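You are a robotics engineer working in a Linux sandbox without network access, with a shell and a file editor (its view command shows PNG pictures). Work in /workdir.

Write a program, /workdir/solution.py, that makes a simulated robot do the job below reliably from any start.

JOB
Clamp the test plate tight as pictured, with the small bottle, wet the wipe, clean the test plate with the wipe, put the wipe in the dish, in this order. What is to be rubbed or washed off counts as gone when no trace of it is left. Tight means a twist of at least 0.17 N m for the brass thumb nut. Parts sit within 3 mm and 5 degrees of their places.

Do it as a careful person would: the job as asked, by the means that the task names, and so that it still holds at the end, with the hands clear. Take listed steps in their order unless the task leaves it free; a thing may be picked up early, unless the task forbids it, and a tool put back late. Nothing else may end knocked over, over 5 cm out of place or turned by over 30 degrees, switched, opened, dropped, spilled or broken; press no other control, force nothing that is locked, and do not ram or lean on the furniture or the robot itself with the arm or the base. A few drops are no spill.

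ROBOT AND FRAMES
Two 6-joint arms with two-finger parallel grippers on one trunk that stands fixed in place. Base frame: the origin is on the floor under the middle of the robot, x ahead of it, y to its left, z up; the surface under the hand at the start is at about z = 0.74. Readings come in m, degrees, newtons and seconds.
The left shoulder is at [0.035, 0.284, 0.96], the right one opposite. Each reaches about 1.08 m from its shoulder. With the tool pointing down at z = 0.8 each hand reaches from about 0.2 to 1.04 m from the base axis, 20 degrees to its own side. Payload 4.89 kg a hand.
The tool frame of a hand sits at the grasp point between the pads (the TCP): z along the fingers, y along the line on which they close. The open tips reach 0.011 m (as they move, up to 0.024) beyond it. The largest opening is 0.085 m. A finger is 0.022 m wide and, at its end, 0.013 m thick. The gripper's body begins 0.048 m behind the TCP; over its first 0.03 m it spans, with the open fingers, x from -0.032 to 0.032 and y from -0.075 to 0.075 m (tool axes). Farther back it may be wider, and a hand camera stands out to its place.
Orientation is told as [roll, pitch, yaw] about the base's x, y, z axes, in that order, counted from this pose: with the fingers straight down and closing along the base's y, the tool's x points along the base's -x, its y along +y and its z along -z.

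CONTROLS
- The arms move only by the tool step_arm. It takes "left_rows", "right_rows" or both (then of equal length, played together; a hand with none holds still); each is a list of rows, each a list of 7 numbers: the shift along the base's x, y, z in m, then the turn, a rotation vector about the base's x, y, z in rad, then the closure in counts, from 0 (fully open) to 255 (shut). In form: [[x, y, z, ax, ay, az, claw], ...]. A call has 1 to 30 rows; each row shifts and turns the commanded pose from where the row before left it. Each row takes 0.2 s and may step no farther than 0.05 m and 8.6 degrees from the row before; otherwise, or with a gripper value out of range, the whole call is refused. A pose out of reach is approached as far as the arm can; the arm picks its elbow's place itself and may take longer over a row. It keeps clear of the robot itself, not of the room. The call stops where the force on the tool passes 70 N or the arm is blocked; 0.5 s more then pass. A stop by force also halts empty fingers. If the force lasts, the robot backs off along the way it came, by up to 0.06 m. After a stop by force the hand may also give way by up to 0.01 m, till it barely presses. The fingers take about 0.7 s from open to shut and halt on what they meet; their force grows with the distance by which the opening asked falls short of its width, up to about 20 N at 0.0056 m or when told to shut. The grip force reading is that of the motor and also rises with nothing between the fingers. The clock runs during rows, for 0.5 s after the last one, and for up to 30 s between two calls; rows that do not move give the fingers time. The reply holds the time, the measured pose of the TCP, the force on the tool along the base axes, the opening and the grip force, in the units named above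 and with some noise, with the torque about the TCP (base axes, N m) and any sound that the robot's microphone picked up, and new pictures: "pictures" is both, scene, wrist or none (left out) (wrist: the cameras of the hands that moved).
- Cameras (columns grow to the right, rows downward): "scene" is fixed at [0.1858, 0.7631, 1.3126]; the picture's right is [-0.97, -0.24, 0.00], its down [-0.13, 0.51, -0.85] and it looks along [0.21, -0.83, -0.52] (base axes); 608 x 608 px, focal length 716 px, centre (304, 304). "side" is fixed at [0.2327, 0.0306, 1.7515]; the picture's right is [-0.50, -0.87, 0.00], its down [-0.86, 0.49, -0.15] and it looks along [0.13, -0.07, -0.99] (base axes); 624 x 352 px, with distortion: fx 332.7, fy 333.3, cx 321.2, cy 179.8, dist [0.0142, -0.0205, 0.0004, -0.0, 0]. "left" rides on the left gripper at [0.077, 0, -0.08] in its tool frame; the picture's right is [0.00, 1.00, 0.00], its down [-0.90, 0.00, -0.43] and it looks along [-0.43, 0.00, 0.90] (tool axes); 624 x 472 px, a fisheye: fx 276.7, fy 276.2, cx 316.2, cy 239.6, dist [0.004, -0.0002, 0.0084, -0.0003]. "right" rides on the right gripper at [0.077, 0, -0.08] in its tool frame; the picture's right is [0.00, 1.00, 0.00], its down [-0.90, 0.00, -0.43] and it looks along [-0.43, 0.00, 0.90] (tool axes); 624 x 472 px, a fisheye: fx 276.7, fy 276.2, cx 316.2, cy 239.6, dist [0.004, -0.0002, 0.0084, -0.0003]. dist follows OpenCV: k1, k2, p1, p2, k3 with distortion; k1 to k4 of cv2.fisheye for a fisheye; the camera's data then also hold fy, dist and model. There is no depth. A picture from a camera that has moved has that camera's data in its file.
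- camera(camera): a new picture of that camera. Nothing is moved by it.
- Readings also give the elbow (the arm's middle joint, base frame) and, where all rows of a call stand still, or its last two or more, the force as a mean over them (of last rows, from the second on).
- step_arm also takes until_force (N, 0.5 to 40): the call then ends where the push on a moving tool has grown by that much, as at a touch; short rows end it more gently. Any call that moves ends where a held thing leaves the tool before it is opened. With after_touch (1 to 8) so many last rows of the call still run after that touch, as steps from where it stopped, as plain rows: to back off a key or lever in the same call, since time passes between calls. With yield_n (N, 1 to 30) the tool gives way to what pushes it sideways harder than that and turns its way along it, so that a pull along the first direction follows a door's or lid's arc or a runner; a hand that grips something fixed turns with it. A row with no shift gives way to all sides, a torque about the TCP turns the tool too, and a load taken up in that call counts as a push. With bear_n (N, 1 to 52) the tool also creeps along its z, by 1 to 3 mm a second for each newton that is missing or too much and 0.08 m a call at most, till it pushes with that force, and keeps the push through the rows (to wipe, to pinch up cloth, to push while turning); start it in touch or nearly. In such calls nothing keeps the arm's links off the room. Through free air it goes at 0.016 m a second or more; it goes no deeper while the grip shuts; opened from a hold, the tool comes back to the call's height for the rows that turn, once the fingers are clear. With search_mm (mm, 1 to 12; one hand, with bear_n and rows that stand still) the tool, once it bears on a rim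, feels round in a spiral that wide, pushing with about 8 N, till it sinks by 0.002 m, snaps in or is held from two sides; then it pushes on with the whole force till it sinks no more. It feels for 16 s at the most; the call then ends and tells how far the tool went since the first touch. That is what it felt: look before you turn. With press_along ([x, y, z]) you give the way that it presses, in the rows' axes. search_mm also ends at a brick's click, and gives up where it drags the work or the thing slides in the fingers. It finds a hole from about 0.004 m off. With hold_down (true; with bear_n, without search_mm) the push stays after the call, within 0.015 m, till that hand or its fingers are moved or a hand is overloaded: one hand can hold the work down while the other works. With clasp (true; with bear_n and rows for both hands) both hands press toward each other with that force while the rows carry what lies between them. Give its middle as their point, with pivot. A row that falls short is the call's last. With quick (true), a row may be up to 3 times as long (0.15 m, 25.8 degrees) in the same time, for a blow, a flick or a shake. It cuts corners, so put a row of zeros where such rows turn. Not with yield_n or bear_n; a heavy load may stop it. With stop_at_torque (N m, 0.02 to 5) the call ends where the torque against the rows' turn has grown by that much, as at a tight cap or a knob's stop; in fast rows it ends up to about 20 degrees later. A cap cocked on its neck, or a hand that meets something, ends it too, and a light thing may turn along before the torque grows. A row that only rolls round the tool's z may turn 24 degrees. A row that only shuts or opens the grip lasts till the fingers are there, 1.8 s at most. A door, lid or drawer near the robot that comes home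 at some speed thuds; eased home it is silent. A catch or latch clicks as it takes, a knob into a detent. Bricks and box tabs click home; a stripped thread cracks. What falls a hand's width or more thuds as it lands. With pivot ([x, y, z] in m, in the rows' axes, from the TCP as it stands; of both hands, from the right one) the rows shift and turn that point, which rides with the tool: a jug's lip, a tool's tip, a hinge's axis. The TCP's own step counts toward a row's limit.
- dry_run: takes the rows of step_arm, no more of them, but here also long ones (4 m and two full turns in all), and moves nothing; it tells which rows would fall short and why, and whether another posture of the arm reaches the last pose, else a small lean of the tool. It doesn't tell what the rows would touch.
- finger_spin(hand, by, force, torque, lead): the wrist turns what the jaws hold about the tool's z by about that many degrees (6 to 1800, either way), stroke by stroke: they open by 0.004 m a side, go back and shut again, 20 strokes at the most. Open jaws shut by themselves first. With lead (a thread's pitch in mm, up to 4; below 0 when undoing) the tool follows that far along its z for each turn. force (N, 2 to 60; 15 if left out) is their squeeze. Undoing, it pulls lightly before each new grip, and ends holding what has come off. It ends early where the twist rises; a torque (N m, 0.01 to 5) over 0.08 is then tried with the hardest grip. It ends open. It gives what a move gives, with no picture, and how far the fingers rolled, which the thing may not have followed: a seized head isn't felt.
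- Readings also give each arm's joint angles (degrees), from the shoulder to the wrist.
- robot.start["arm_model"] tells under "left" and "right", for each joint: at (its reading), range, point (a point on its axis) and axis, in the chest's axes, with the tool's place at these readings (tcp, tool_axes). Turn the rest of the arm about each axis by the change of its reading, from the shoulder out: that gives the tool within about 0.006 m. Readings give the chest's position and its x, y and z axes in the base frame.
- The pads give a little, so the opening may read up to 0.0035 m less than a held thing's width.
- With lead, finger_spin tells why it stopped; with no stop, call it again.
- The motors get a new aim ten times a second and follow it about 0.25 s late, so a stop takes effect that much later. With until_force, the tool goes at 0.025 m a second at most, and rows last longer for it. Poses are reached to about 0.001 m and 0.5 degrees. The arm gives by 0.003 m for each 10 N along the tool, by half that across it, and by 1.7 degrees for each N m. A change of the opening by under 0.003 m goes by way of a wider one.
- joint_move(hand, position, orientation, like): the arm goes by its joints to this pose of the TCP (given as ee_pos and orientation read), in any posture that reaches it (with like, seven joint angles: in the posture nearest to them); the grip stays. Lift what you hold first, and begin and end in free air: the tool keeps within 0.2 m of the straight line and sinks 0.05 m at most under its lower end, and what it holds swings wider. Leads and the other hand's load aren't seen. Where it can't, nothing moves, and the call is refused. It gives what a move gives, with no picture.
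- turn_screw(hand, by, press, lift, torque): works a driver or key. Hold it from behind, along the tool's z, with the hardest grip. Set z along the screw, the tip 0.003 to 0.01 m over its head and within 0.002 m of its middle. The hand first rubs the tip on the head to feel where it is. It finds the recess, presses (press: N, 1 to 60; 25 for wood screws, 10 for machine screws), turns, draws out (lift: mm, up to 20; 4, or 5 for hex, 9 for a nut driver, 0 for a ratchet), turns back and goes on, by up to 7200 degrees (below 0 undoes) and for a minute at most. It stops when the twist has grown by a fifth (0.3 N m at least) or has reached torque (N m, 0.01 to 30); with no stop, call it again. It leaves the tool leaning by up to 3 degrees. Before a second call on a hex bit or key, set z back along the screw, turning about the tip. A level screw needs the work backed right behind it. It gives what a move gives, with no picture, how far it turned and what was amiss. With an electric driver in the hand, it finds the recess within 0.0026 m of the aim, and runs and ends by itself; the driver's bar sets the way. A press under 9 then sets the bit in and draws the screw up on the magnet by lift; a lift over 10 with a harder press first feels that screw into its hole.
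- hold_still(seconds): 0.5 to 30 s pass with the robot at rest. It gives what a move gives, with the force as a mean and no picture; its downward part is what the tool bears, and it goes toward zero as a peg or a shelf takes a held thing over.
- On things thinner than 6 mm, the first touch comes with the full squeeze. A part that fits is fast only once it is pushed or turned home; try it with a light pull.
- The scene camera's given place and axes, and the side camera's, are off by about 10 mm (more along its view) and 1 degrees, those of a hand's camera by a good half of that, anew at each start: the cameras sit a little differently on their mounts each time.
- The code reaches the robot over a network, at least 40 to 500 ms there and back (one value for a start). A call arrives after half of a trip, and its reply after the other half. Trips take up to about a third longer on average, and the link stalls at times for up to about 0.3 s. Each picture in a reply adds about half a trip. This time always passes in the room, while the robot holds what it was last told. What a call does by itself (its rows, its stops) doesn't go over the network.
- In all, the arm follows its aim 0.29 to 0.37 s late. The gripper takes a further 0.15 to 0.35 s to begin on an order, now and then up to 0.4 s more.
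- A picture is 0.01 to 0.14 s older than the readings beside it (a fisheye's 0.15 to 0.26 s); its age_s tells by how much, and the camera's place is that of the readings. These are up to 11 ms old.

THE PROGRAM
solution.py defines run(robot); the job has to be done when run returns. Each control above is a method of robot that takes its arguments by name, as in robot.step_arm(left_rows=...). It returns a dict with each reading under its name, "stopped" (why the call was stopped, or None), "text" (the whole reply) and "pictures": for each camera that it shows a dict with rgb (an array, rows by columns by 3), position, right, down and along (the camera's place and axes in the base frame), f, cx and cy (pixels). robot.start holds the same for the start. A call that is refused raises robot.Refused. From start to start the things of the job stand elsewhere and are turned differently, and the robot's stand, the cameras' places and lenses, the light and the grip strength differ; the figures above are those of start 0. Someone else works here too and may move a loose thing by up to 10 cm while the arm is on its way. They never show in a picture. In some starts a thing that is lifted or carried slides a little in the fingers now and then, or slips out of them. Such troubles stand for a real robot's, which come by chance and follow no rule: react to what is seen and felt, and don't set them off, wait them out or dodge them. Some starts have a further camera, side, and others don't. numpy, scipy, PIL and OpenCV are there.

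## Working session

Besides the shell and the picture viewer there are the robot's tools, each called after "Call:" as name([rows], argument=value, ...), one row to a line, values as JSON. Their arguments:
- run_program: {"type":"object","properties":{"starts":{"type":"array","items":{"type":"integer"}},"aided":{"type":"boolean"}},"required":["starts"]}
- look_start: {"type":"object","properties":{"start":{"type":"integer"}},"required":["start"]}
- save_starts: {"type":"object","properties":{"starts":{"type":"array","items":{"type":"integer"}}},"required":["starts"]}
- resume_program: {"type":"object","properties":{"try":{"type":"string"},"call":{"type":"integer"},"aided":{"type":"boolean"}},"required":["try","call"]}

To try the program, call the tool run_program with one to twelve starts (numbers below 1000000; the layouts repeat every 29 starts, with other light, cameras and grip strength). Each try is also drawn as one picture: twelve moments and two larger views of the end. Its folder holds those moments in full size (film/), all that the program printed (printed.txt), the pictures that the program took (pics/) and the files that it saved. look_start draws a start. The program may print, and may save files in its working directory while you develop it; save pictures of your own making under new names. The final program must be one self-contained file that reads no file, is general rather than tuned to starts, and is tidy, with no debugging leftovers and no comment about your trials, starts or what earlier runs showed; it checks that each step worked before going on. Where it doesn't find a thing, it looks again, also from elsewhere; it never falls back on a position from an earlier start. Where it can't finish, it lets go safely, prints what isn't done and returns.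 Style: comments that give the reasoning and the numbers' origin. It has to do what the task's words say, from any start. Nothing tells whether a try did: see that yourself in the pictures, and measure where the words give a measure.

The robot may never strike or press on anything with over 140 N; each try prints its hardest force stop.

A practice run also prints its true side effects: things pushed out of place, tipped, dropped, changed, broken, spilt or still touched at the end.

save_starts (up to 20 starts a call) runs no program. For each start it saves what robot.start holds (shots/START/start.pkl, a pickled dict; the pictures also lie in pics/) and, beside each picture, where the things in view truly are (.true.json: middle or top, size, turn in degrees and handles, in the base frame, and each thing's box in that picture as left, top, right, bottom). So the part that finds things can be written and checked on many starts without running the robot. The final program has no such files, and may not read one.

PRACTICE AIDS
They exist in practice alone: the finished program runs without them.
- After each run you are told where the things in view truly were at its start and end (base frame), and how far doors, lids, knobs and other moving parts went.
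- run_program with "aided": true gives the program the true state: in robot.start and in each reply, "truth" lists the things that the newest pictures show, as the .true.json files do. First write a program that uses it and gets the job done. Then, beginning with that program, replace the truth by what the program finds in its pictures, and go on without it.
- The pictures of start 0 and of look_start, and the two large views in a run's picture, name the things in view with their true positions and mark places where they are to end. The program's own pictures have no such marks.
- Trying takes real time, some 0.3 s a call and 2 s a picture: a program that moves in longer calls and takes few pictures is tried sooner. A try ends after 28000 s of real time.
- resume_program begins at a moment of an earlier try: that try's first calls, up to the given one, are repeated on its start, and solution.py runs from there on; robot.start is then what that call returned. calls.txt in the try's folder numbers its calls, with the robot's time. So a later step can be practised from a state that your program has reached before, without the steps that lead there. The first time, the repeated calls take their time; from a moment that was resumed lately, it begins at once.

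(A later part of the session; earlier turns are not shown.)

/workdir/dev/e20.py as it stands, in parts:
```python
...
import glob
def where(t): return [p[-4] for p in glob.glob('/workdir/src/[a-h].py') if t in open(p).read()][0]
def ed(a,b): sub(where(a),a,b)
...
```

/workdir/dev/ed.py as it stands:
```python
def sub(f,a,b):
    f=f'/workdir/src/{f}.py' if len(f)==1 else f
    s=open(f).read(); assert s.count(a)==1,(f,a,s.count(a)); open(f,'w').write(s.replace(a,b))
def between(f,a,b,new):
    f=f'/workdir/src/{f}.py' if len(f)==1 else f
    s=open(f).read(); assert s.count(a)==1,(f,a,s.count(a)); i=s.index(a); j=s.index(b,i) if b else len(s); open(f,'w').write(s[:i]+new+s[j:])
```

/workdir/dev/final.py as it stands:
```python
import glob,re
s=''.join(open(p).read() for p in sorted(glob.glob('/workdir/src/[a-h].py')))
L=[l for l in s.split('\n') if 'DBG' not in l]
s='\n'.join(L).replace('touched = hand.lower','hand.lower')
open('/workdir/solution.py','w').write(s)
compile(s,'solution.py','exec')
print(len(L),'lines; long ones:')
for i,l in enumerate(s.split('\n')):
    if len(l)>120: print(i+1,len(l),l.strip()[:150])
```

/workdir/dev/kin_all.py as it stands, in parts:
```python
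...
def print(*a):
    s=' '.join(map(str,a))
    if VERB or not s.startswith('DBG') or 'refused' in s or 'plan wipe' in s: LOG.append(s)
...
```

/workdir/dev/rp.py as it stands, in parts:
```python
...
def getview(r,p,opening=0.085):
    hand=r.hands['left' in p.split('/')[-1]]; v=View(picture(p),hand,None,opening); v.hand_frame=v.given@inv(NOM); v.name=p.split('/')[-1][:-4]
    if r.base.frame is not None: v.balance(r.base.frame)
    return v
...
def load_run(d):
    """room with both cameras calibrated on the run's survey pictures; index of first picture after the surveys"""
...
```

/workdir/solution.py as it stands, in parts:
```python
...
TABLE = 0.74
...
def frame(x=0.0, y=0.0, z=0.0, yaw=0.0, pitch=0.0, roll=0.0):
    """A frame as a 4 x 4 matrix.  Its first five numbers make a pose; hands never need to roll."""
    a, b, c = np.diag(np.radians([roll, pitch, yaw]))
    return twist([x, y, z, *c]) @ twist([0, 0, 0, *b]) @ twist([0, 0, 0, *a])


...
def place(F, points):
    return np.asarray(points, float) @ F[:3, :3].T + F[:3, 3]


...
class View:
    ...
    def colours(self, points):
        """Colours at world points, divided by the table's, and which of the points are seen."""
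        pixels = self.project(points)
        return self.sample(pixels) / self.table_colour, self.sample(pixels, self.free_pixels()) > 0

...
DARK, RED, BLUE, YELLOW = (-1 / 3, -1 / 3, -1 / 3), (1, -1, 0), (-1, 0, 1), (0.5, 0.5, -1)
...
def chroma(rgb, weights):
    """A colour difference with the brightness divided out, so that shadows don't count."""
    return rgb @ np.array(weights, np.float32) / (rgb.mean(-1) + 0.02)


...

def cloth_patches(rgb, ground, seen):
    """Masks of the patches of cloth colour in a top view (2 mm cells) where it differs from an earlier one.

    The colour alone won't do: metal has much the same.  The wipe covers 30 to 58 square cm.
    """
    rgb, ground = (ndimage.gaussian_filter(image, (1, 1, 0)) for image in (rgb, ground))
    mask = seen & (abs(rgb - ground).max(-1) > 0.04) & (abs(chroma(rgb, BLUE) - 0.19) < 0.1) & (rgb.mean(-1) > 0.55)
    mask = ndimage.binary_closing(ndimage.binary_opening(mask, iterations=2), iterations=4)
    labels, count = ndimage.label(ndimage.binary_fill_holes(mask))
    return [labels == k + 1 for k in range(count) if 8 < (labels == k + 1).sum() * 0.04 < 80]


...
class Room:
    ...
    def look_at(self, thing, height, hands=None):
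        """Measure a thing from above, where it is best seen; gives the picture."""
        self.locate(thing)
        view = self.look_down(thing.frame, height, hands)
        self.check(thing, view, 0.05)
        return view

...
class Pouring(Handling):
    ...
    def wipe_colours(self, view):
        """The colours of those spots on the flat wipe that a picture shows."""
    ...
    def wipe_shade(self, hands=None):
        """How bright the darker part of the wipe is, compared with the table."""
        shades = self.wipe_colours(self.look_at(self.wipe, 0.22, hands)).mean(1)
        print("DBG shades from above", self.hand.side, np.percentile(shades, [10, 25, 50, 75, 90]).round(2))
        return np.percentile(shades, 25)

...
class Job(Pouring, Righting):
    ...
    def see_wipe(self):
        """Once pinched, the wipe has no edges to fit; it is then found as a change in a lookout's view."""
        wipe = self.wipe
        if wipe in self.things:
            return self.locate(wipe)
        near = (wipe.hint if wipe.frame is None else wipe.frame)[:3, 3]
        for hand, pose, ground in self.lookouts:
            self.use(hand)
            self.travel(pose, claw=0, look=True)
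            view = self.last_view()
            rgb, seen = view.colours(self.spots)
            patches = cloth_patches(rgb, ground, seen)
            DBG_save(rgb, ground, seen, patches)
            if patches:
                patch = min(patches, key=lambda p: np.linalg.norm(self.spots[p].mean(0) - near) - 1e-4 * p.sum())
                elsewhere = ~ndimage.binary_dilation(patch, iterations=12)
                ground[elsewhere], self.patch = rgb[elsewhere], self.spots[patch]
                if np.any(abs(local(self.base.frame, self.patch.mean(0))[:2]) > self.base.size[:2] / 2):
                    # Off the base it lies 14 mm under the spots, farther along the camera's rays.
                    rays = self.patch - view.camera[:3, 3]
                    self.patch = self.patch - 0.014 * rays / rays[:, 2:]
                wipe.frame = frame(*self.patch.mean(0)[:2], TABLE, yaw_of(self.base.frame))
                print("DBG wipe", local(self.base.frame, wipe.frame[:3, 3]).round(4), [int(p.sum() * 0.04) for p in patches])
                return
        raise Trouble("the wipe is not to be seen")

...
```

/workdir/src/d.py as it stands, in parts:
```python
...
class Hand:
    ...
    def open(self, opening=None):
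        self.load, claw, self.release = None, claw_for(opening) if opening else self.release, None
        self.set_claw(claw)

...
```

```bash
cd /workdir; tail -32 runs/071_start547/dbg.txt | cut -c1-220; ls runs/071_start547/pics | grep png | tr '\n' ' '; python3 - <<'E'
import glob
from PIL import Image, ImageDraw
P=[p for p in sorted(glob.glob('/workdir/runs/071_start547/pics/*.png')) if '/000_' not in p][-15:]
W=Image.new('RGB',(374*5,283*3))
for i,p in enumerate(P):
    im=Image.open(p).convert('RGB').resize((374,283)); ImageDraw.Draw(im).text((3,3),p.split('/')[-1],fill=(255,255,0)); W.paste(im,(374*(i%5),283*(i//5)))
W.save('/workdir/pics/m.png')
E
```

```text
[60 p18 272s] DBG refused right [([0.28, 0.37, 0.89, -85.42, 0.0], False), ([0.48, 0.05, 0.78, 90.02, -0.0], True)]
[63 p18 272s] DBG refused right [([0.28, 0.37, 0.89, 94.58, 0.0], False), ([0.48, 0.05, 0.78, -89.98, -0.0], True)]
[66 p18 272s] DBG refused right [([0.28, 0.35, 0.89, 94.58, 0.0], False), ([0.48, 0.07, 0.78, -89.98, -0.0], True)]
[69 p18 272s] DBG refused right [([0.28, 0.39, 0.89, 94.58, 0.0], False), ([0.48, 0.03, 0.78, -89.98, -0.0], True)]
[72 p18 272s] DBG refused right [([0.28, 0.35, 0.89, -85.42, 0.0], False), ([0.48, 0.07, 0.78, 90.02, -0.0], True)]
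[75 p18 272s] DBG refused right [([0.28, 0.39, 0.89, -85.42, 0.0], False), ([0.48, 0.03, 0.78, 90.02, -0.0], True)]
[78 p18 272s] DBG refused right [([0.28, 0.37, 0.89, -85.42, 15.0], False), ([0.48, 0.05, 0.79, 90.02, 15.0], True)]
[81 p18 272s] DBG refused right [([0.28, 0.37, 0.89, 94.58, -15.0], False), ([0.48, 0.05, 0.79, -89.98, -15.0], True)]
[84 p18 272s] DBG refused right [([0.28, 0.37, 0.89, -85.42, -15.0], False), ([0.48, 0.05, 0.79, 90.02, -15.0], True)]
[87 p18 272s] DBG refused right [([0.28, 0.37, 0.89, 94.58, 15.0], False), ([0.48, 0.05, 0.79, -89.98, 15.0], True)]
[90 p18 272s] DBG refused right [([0.28, 0.37, 0.89, 94.58, -25.0], False), ([0.48, 0.05, 0.79, -89.98, -25.0], True)]
[93 p18 272s] DBG refused right [([0.28, 0.37, 0.89, -85.42, 25.0], False), ([0.48, 0.05, 0.79, 90.02, 25.0], True)]
[96 p18 272s] DBG refused right [([0.28, 0.37, 0.89, 94.58, -35.0], False), ([0.48, 0.05, 0.79, -89.98, -35.0], True)]
[99 p18 272s] DBG refused right [([0.28, 0.37, 0.89, -85.42, 35.0], False), ([0.48, 0.05, 0.79, 90.02, 35.0], True)]
[100 p18 272s] DBG draw plate right [ 0.404  0.377  0.764  4.584 -0.   ] [ 0.025 -0.043  0.     0.     0.   ]
[107 p19 325s] DBG check plate q=0.97 moved [ 2.  -0.7  0. ] -0.07
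[107 p19 325s] Trouble: no way to take the plate
[107 p19 325s] DBG wedge 0.0000
[110 p19 325s] DBG refused right [([0.3, 0.33, 0.89, 94.52, -25.0], False), ([0.48, 0.05, 0.79, -89.98, -25.0], True)]
[113 p19 325s] DBG refused right [([0.3, 0.33, 0.89, 94.52, -35.0], False), ([0.48, 0.05, 0.79, -89.98, -35.0], True)]
[116 p19 325s] DBG refused right [([0.3, 0.33, 0.89, 94.52, -15.0], False), ([0.48, 0.05, 0.79, -89.98, -15.0], True)]
[118 p19 336s] DBG plan plate left pick [  0.305   0.326   0.77   94.516 -25.   ] put [  0.477   0.05    0.786 -89.979 -25.   ] open 0.013
[119 p20 341s] DBG check plate q=0.98 moved [-0.1  0.1  0. ] -0.14
[120 p21 343s] DBG check plate q=0.98 moved [0.1 0.1 0. ] -0.02
[125 p22 353s] DBG hold plate q=0.98 reach 0.003 [-12.5 -74.1 -26.7] [-0.01 25.02] roll -0.16 op 0.0007 f 34.8
[127 p23 365s] DBG hold plate q=0.93 reach 0.016 [-15.  -73.9 -34. ] [-0.2  22.56] roll 0.32 op 0.0007 f 34.7
[128 p23 366s] DBG line up [-0.2 -0.5] 0.22
[129 p23 368s] DBG line up [-0.2 -0.4] 0.06
[130 p23 374s] DBG thread plate try 0 touched True sunk 21.7 at [ 0.34 54.16 -0.71] yaw 0.02 F [0.3, -0.3, 1.1]
[136 p24 390s] DBG check plate q=0.94 moved [ 0.2 -0.3  0. ] -0.02
[136 p24 390s] True
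[136 p24 390s] DBG cpu 49
074_left.png 075_right.png 077_left.png 081_right.png 083_right.png 085_right.png 088_right.png 090_right.png 093_right.png 095_right.png 099_left.png 101_left.png 103_left.png 106_left.png 108_left.png 110_left.png 113_left.png 126_left.png 127_left.png 193_right.png 206_left.png 207_left.png 212_left.png 215_left.png 225_left.png 
```

View /workdir/pics/m.png

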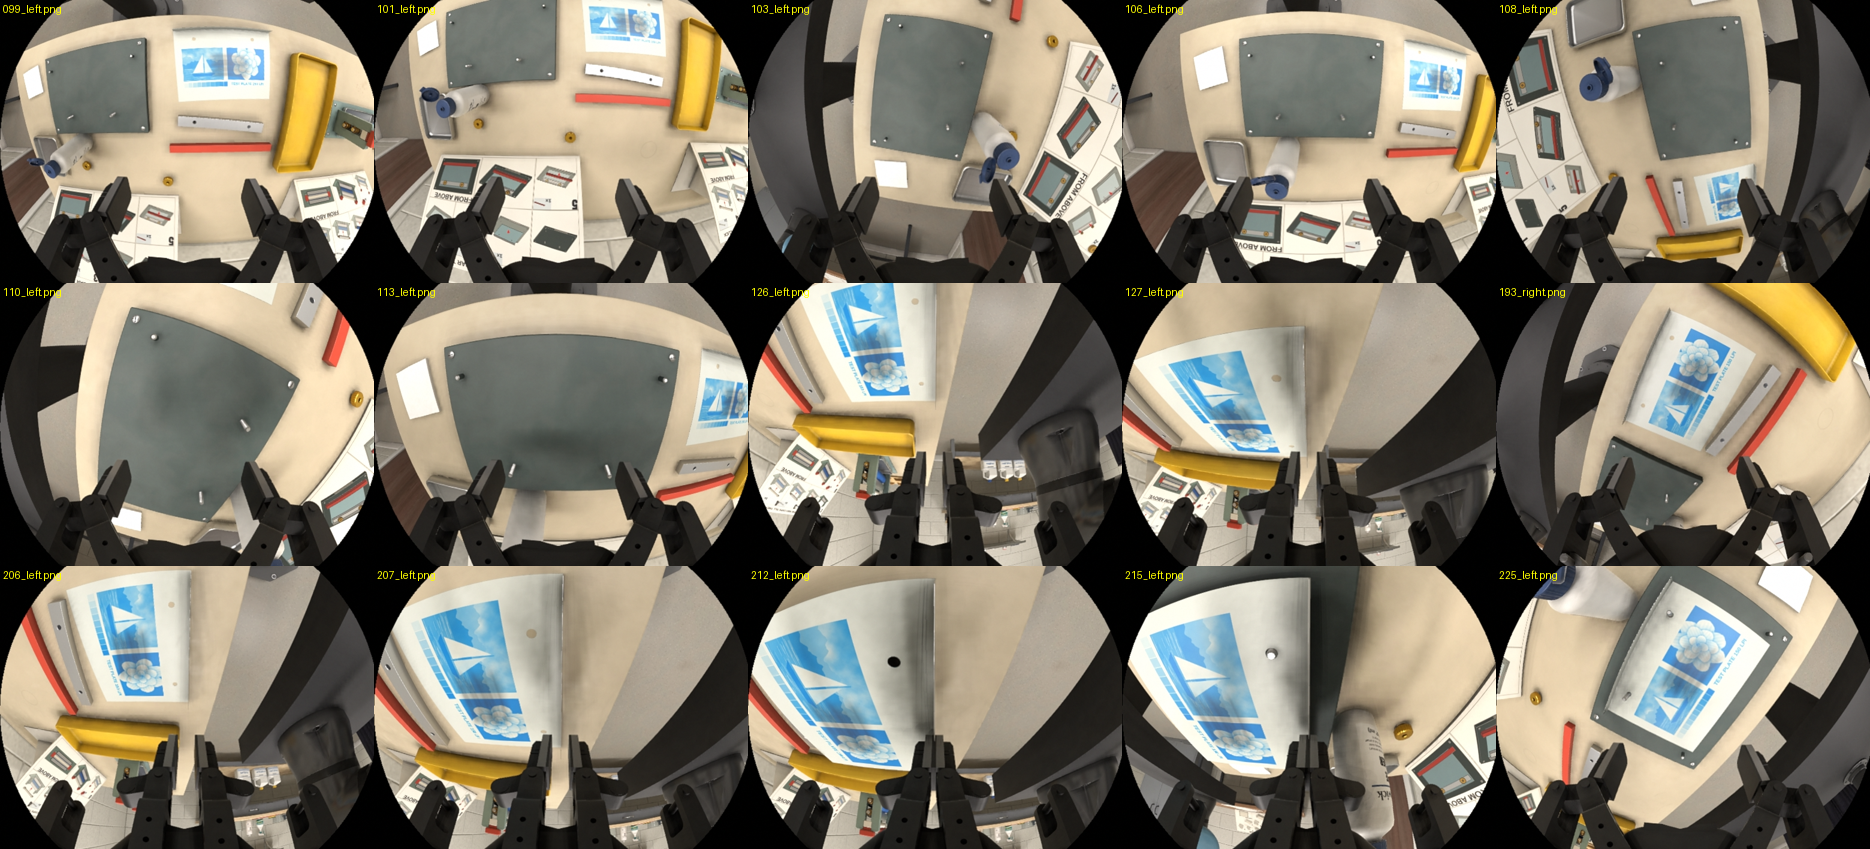

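```bash
cd /workdir && cat > dev/d4.py <<'E'
exec(open('/workdir/dev/rp.py').read())
d='/workdir/runs/070_start549'
r,P,n=load_run(d)
F=frame(0.602,-0.26,TABLE,8); u,v=np.mgrid[-.028:.029:.004,-.028:.029:.004]
for p in P[-7:]:
    w=getview(r,p); rgb,seen=w.colours(place(F,np.stack([u,v,0*u+.004],-1)))
    if seen.mean()>.5: print(w.name,np.round(np.median(rgb[seen],0),2),np.round(np.percentile(chroma(rgb[seen],BLUE),(10,50,90)),3))
E
python3 dev/d4.py; python3 dev/final.py; python3 -m pyflakes solution.py; grep -c DBG solution.py; diff sol_069.py solution.py; cp solution.py sol_072.py; rm -rf src_072; cp -r src src_072; md5sum solution.py
```

```text
348_left [1.05 1.13 1.34] [0.242 0.244 0.246]
351_right [0.99 1.05 1.23] [0.215 0.217 0.219]
353_right [0.99 1.05 1.2 ] [0.183 0.191 0.196]
355_right [1.2  1.27 1.44] [0.174 0.18  0.185]
366_right [1.05 1.11 1.28] [0.167 0.196 0.198]
376_right [1.03 1.05 1.16] [0.119 0.124 0.145]
379_left [1.01 1.01 1.13] [0.107 0.112 0.121]
2216 lines; long ones:
0
25a26,29
> class NoGrip(Trouble):
>     """A thing can't be taken as it lies."""
> 
> 
446a451,455
> def mirror_tone(rgb):
>     # Polished steel takes on the colour of the room; in a warm one it reads as little as 0.09.
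>     return ramp(chroma(rgb, BLUE), 0.025, 0.08)
> 
> 
561c570
<     return Thing("dish", (0.13, 0.11, 0.022), grey_tone, far_rim, 180, walls, from_above=rim)
---
>     return Thing("dish", (0.13, 0.11, 0.022), mirror_tone, far_rim, 180, walls, from_above=rim)
1263a1273,1275
>         # All of them are obstacles from the start.  What stays hidden is searched for again when it is needed.
>         with contextlib.suppress(Trouble):
>             self.locate(*self.things)
1326c1338
<         raise Trouble(f"no way to take the {thing.name}")
---
>         raise NoGrip(f"no way to take the {thing.name}")
1783a1796,1823
>     def draw_plate(self):
>         """Draw the plate, under the shut fingertips, to where its lip is in easier reach and has more room."""
>         plate, around, options = self.plate, self.blocks(self.plate), []
>         here, lip = pose_of(plate.frame), pose_of(plate.frame @ frame(0, 0.075, 0.0275))
>         # Never toward the table's front edge.
>         for turn, length in itertools.product(range(-90, 91, 15), (0.015, 0.025, 0.035, 0.05)):
>             shift = np.r_[length * self.on_base(0, 0, 0, turn)[:3, 0], 0, 0]
>             if gap(swept([here + shift / 4, here + shift], plate.balls), around) > 0.002:
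>                 # An arm works best about half its reach from its shoulder.
>                 reach = min(np.hypot(*((lip + shift)[:2] - hand.arm.points[0, :2])) for hand in self.hands)
>                 cost = 60 * abs(reach - 0.54) + 2 * cramped(self.room_at([lip + shift], gripper_balls(0.012), around))
>                 for x, yaw in itertools.product((0, -0.05, 0.05), range(0, 360, 90)):
>                     # The fingertips stand on the margin across from the lip, clear of the smear.
>                     start = pose_of(plate.frame @ frame(x, -0.05, tip_depth(0), yaw))
>                     if self.room_at([start, start + shift], gripper_balls(0), around) > 0.004:
>                         options += [(cost + 10 * abs(x) + hand.arm.strain(start), hand, [[start, start + shift]], shift)
>                                     for hand in self.hands]
>         legs, shift = self.choose(options)
>         if legs is None:
>             raise Trouble("no way to take the plate or to draw it into reach")
>         hand = self.hand
>         self.travel(raised(legs[0][0], 0.012), claw=255)
>         hand.lower(0.02, force=2, pace=0.002)
>         hand.play([np.zeros(6)] * 3 + hand.steps([hand.pose + shift], 0.002, 5), bear_n=10)
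>         hand.lift(0.04, pace=0.01)
>         plate.frame = frame(*here + shift)
>         self.check(plate, self.look_down(plate.frame, 0.17, [hand]), 0.06)
> 
1813c1853,1857
<         seat = self.mount(self.plate, grips, [(0, 0, BASE_TOP, -90)], (0, STUD_X, 0), STUD_TOP, 0.023, 0.012)
---
>         try:
>             seat = self.mount(self.plate, grips, [(0, 0, BASE_TOP, -90)], (0, STUD_X, 0), STUD_TOP, 0.023, 0.012)
>         except NoGrip:
>             self.draw_plate()
>             raise
1988a2033
>         self.locate(self.dish)
455db6f83401b7226d7aa0c977bbaf64  solution.py
python3.13: No module named pyflakes
```

```bash
cd /workdir && grep -n "class Pouring" -A8 solution.py && cat > dev/e21.py <<'E'
import sys; sys.path.insert(0,'/workdir/dev')
from ed import sub
import glob
def where(t): return [p[-4] for p in glob.glob('/workdir/src/[a-h].py') if t in open(p).read()][0]
def ed(a,b): sub(where(a),a,b)
ed('def cloth_patches(rgb, ground, seen):','def cloth_patches(rgb, ground, seen, hue):')
ed('''    The colour alone won't do: metal has much the same.  The wipe covers 30 to 58 square cm.
''','''    The colour alone won't do: metal has much the same.  hue is the wet wipe's reading on BLUE, 0.19 in
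    neutral light and 0.11 in warm; its outline lies at about half of that.  It covers 30 to 58 square cm.
''')
ed('''    mask = seen & (abs(rgb - ground).max(-1) > 0.04) & (abs(chroma(rgb, BLUE) - 0.19) < 0.1) & (rgb.mean(-1) > 0.55)
''','''    blue, least = chroma(rgb, BLUE), np.clip(0.55 * hue, 0.05, 0.09)
    mask = seen & (abs(rgb - ground).max(-1) > 0.04) & (blue > least) & (blue < 0.29) & (rgb.mean(-1) > 0.55)
''')
ed('patches = cloth_patches(rgb, ground, seen)','patches = cloth_patches(rgb, ground, seen, self.hue)')
ed('''        """How bright the darker part of the wipe is, compared with the table."""
        shades = self.wipe_colours(self.look_at(self.wipe, 0.22, hands)).mean(1)
''','''        """How bright the darker part of the wipe is, compared with the table; its hue is kept for later."""
        rgb = self.wipe_colours(self.look_at(self.wipe, 0.22, hands))
        shades, self.hue = rgb.mean(1), np.median(chroma(rgb, BLUE))
''')
E
python3 dev/e21.py; grep -n "self.squirts, \|self.dry, \|self.dry = \|self.shifted" src/*.py | head
```

```text
1554:class Pouring(Handling):
1555-    """Moving the bottle, and wetting the wipe with it.  It is always set down turned as it was."""
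1556-
1557-    def __init__(self, robot):
1558-        super().__init__(robot)
1559-        self.shifted, self.dry, self.squirts = np.zeros(3), None, 0
1560-
1561-    def bottle_spots(self, keep_clear, farthest=1.0):
1562-        """Costs and frames of free spots on the table, those nearest to the bottle's own place first."""
src/g.py:16:        self.shifted, self.dry, self.squirts = np.zeros(3), None, 0
src/g.py:21:        home[:3, 3] -= self.shifted
src/g.py:129:        self.shifted += F[:3, 3] - self.bottle.frame[:3, 3]
src/g.py:134:        self.shifted += self.bottle.frame[:3, 3] - F[:3, 3]
src/g.py:144:        if np.linalg.norm(self.shifted) > 0.035:
src/g.py:192:        self.dry = self.dry or (max(self.wipe_shade(), 1.27), self.hand)
```

```bash
cd /workdir && sed -i 's/self.shifted, self.dry, self.squirts = np.zeros(3), None, 0/self.shifted, self.dry, self.hue, self.squirts = np.zeros(3), None, None, 0/' src/g.py && python3 dev/final.py && diff sol_072.py solution.py; python3 - <<'E'
import numpy as np, solution as s
g=np.ones((100,100,3),np.float32); im=g.copy(); im[30:65,30:65]=(1.01,1.01,1.13)
for hue in (np.float32(0.112),np.float32(0.19)):
    print([p.sum() for p in s.cloth_patches(im,g,np.ones((100,100),bool),hue)])
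E
grep -n "cloth_patches\|self.hue" solution.py; grep -c DBG solution.py; cp solution.py sol_072.py; rm -rf src_072; cp -r src src_072; md5sum solution.py
```

```text
2219 lines; long ones:
627c627
< def cloth_patches(rgb, ground, seen):
---
> def cloth_patches(rgb, ground, seen, hue):
630c630,631
<     The colour alone won't do: metal has much the same.  The wipe covers 30 to 58 square cm.
---
>     The colour alone won't do: metal has much the same.  hue is the wet wipe's reading on BLUE, 0.19 in
>     neutral light and 0.11 in warm; its outline lies at about half of that.  It covers 30 to 58 square cm.
633c634,635
<     mask = seen & (abs(rgb - ground).max(-1) > 0.04) & (abs(chroma(rgb, BLUE) - 0.19) < 0.1) & (rgb.mean(-1) > 0.55)
---
>     blue, least = chroma(rgb, BLUE), np.clip(0.55 * hue, 0.05, 0.09)
>     mask = seen & (abs(rgb - ground).max(-1) > 0.04) & (blue > least) & (blue < 0.29) & (rgb.mean(-1) > 0.55)
1559c1561
<         self.shifted, self.dry, self.squirts = np.zeros(3), None, 0
---
>         self.shifted, self.dry, self.hue, self.squirts = np.zeros(3), None, None, 0
1720,1721c1722,1724
<         """How bright the darker part of the wipe is, compared with the table."""
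<         shades = self.wipe_colours(self.look_at(self.wipe, 0.22, hands)).mean(1)
---
>         """How bright the darker part of the wipe is, compared with the table; its hue is kept for later."""
>         rgb = self.wipe_colours(self.look_at(self.wipe, 0.22, hands))
>         shades, self.hue = rgb.mean(1), np.median(chroma(rgb, BLUE))
1995c1998
<             patches = cloth_patches(rgb, ground, seen)
---
>             patches = cloth_patches(rgb, ground, seen, self.hue)
[np.int64(1213)]
[np.int64(1077)]
627:def cloth_patches(rgb, ground, seen, hue):
1561:        self.shifted, self.dry, self.hue, self.squirts = np.zeros(3), None, None, 0
1724:        shades, self.hue = rgb.mean(1), np.median(chroma(rgb, BLUE))
1998:            patches = cloth_patches(rgb, ground, seen, self.hue)
0
04c90f725dd1a6bcf9688dab50477aa0  solution.py
```

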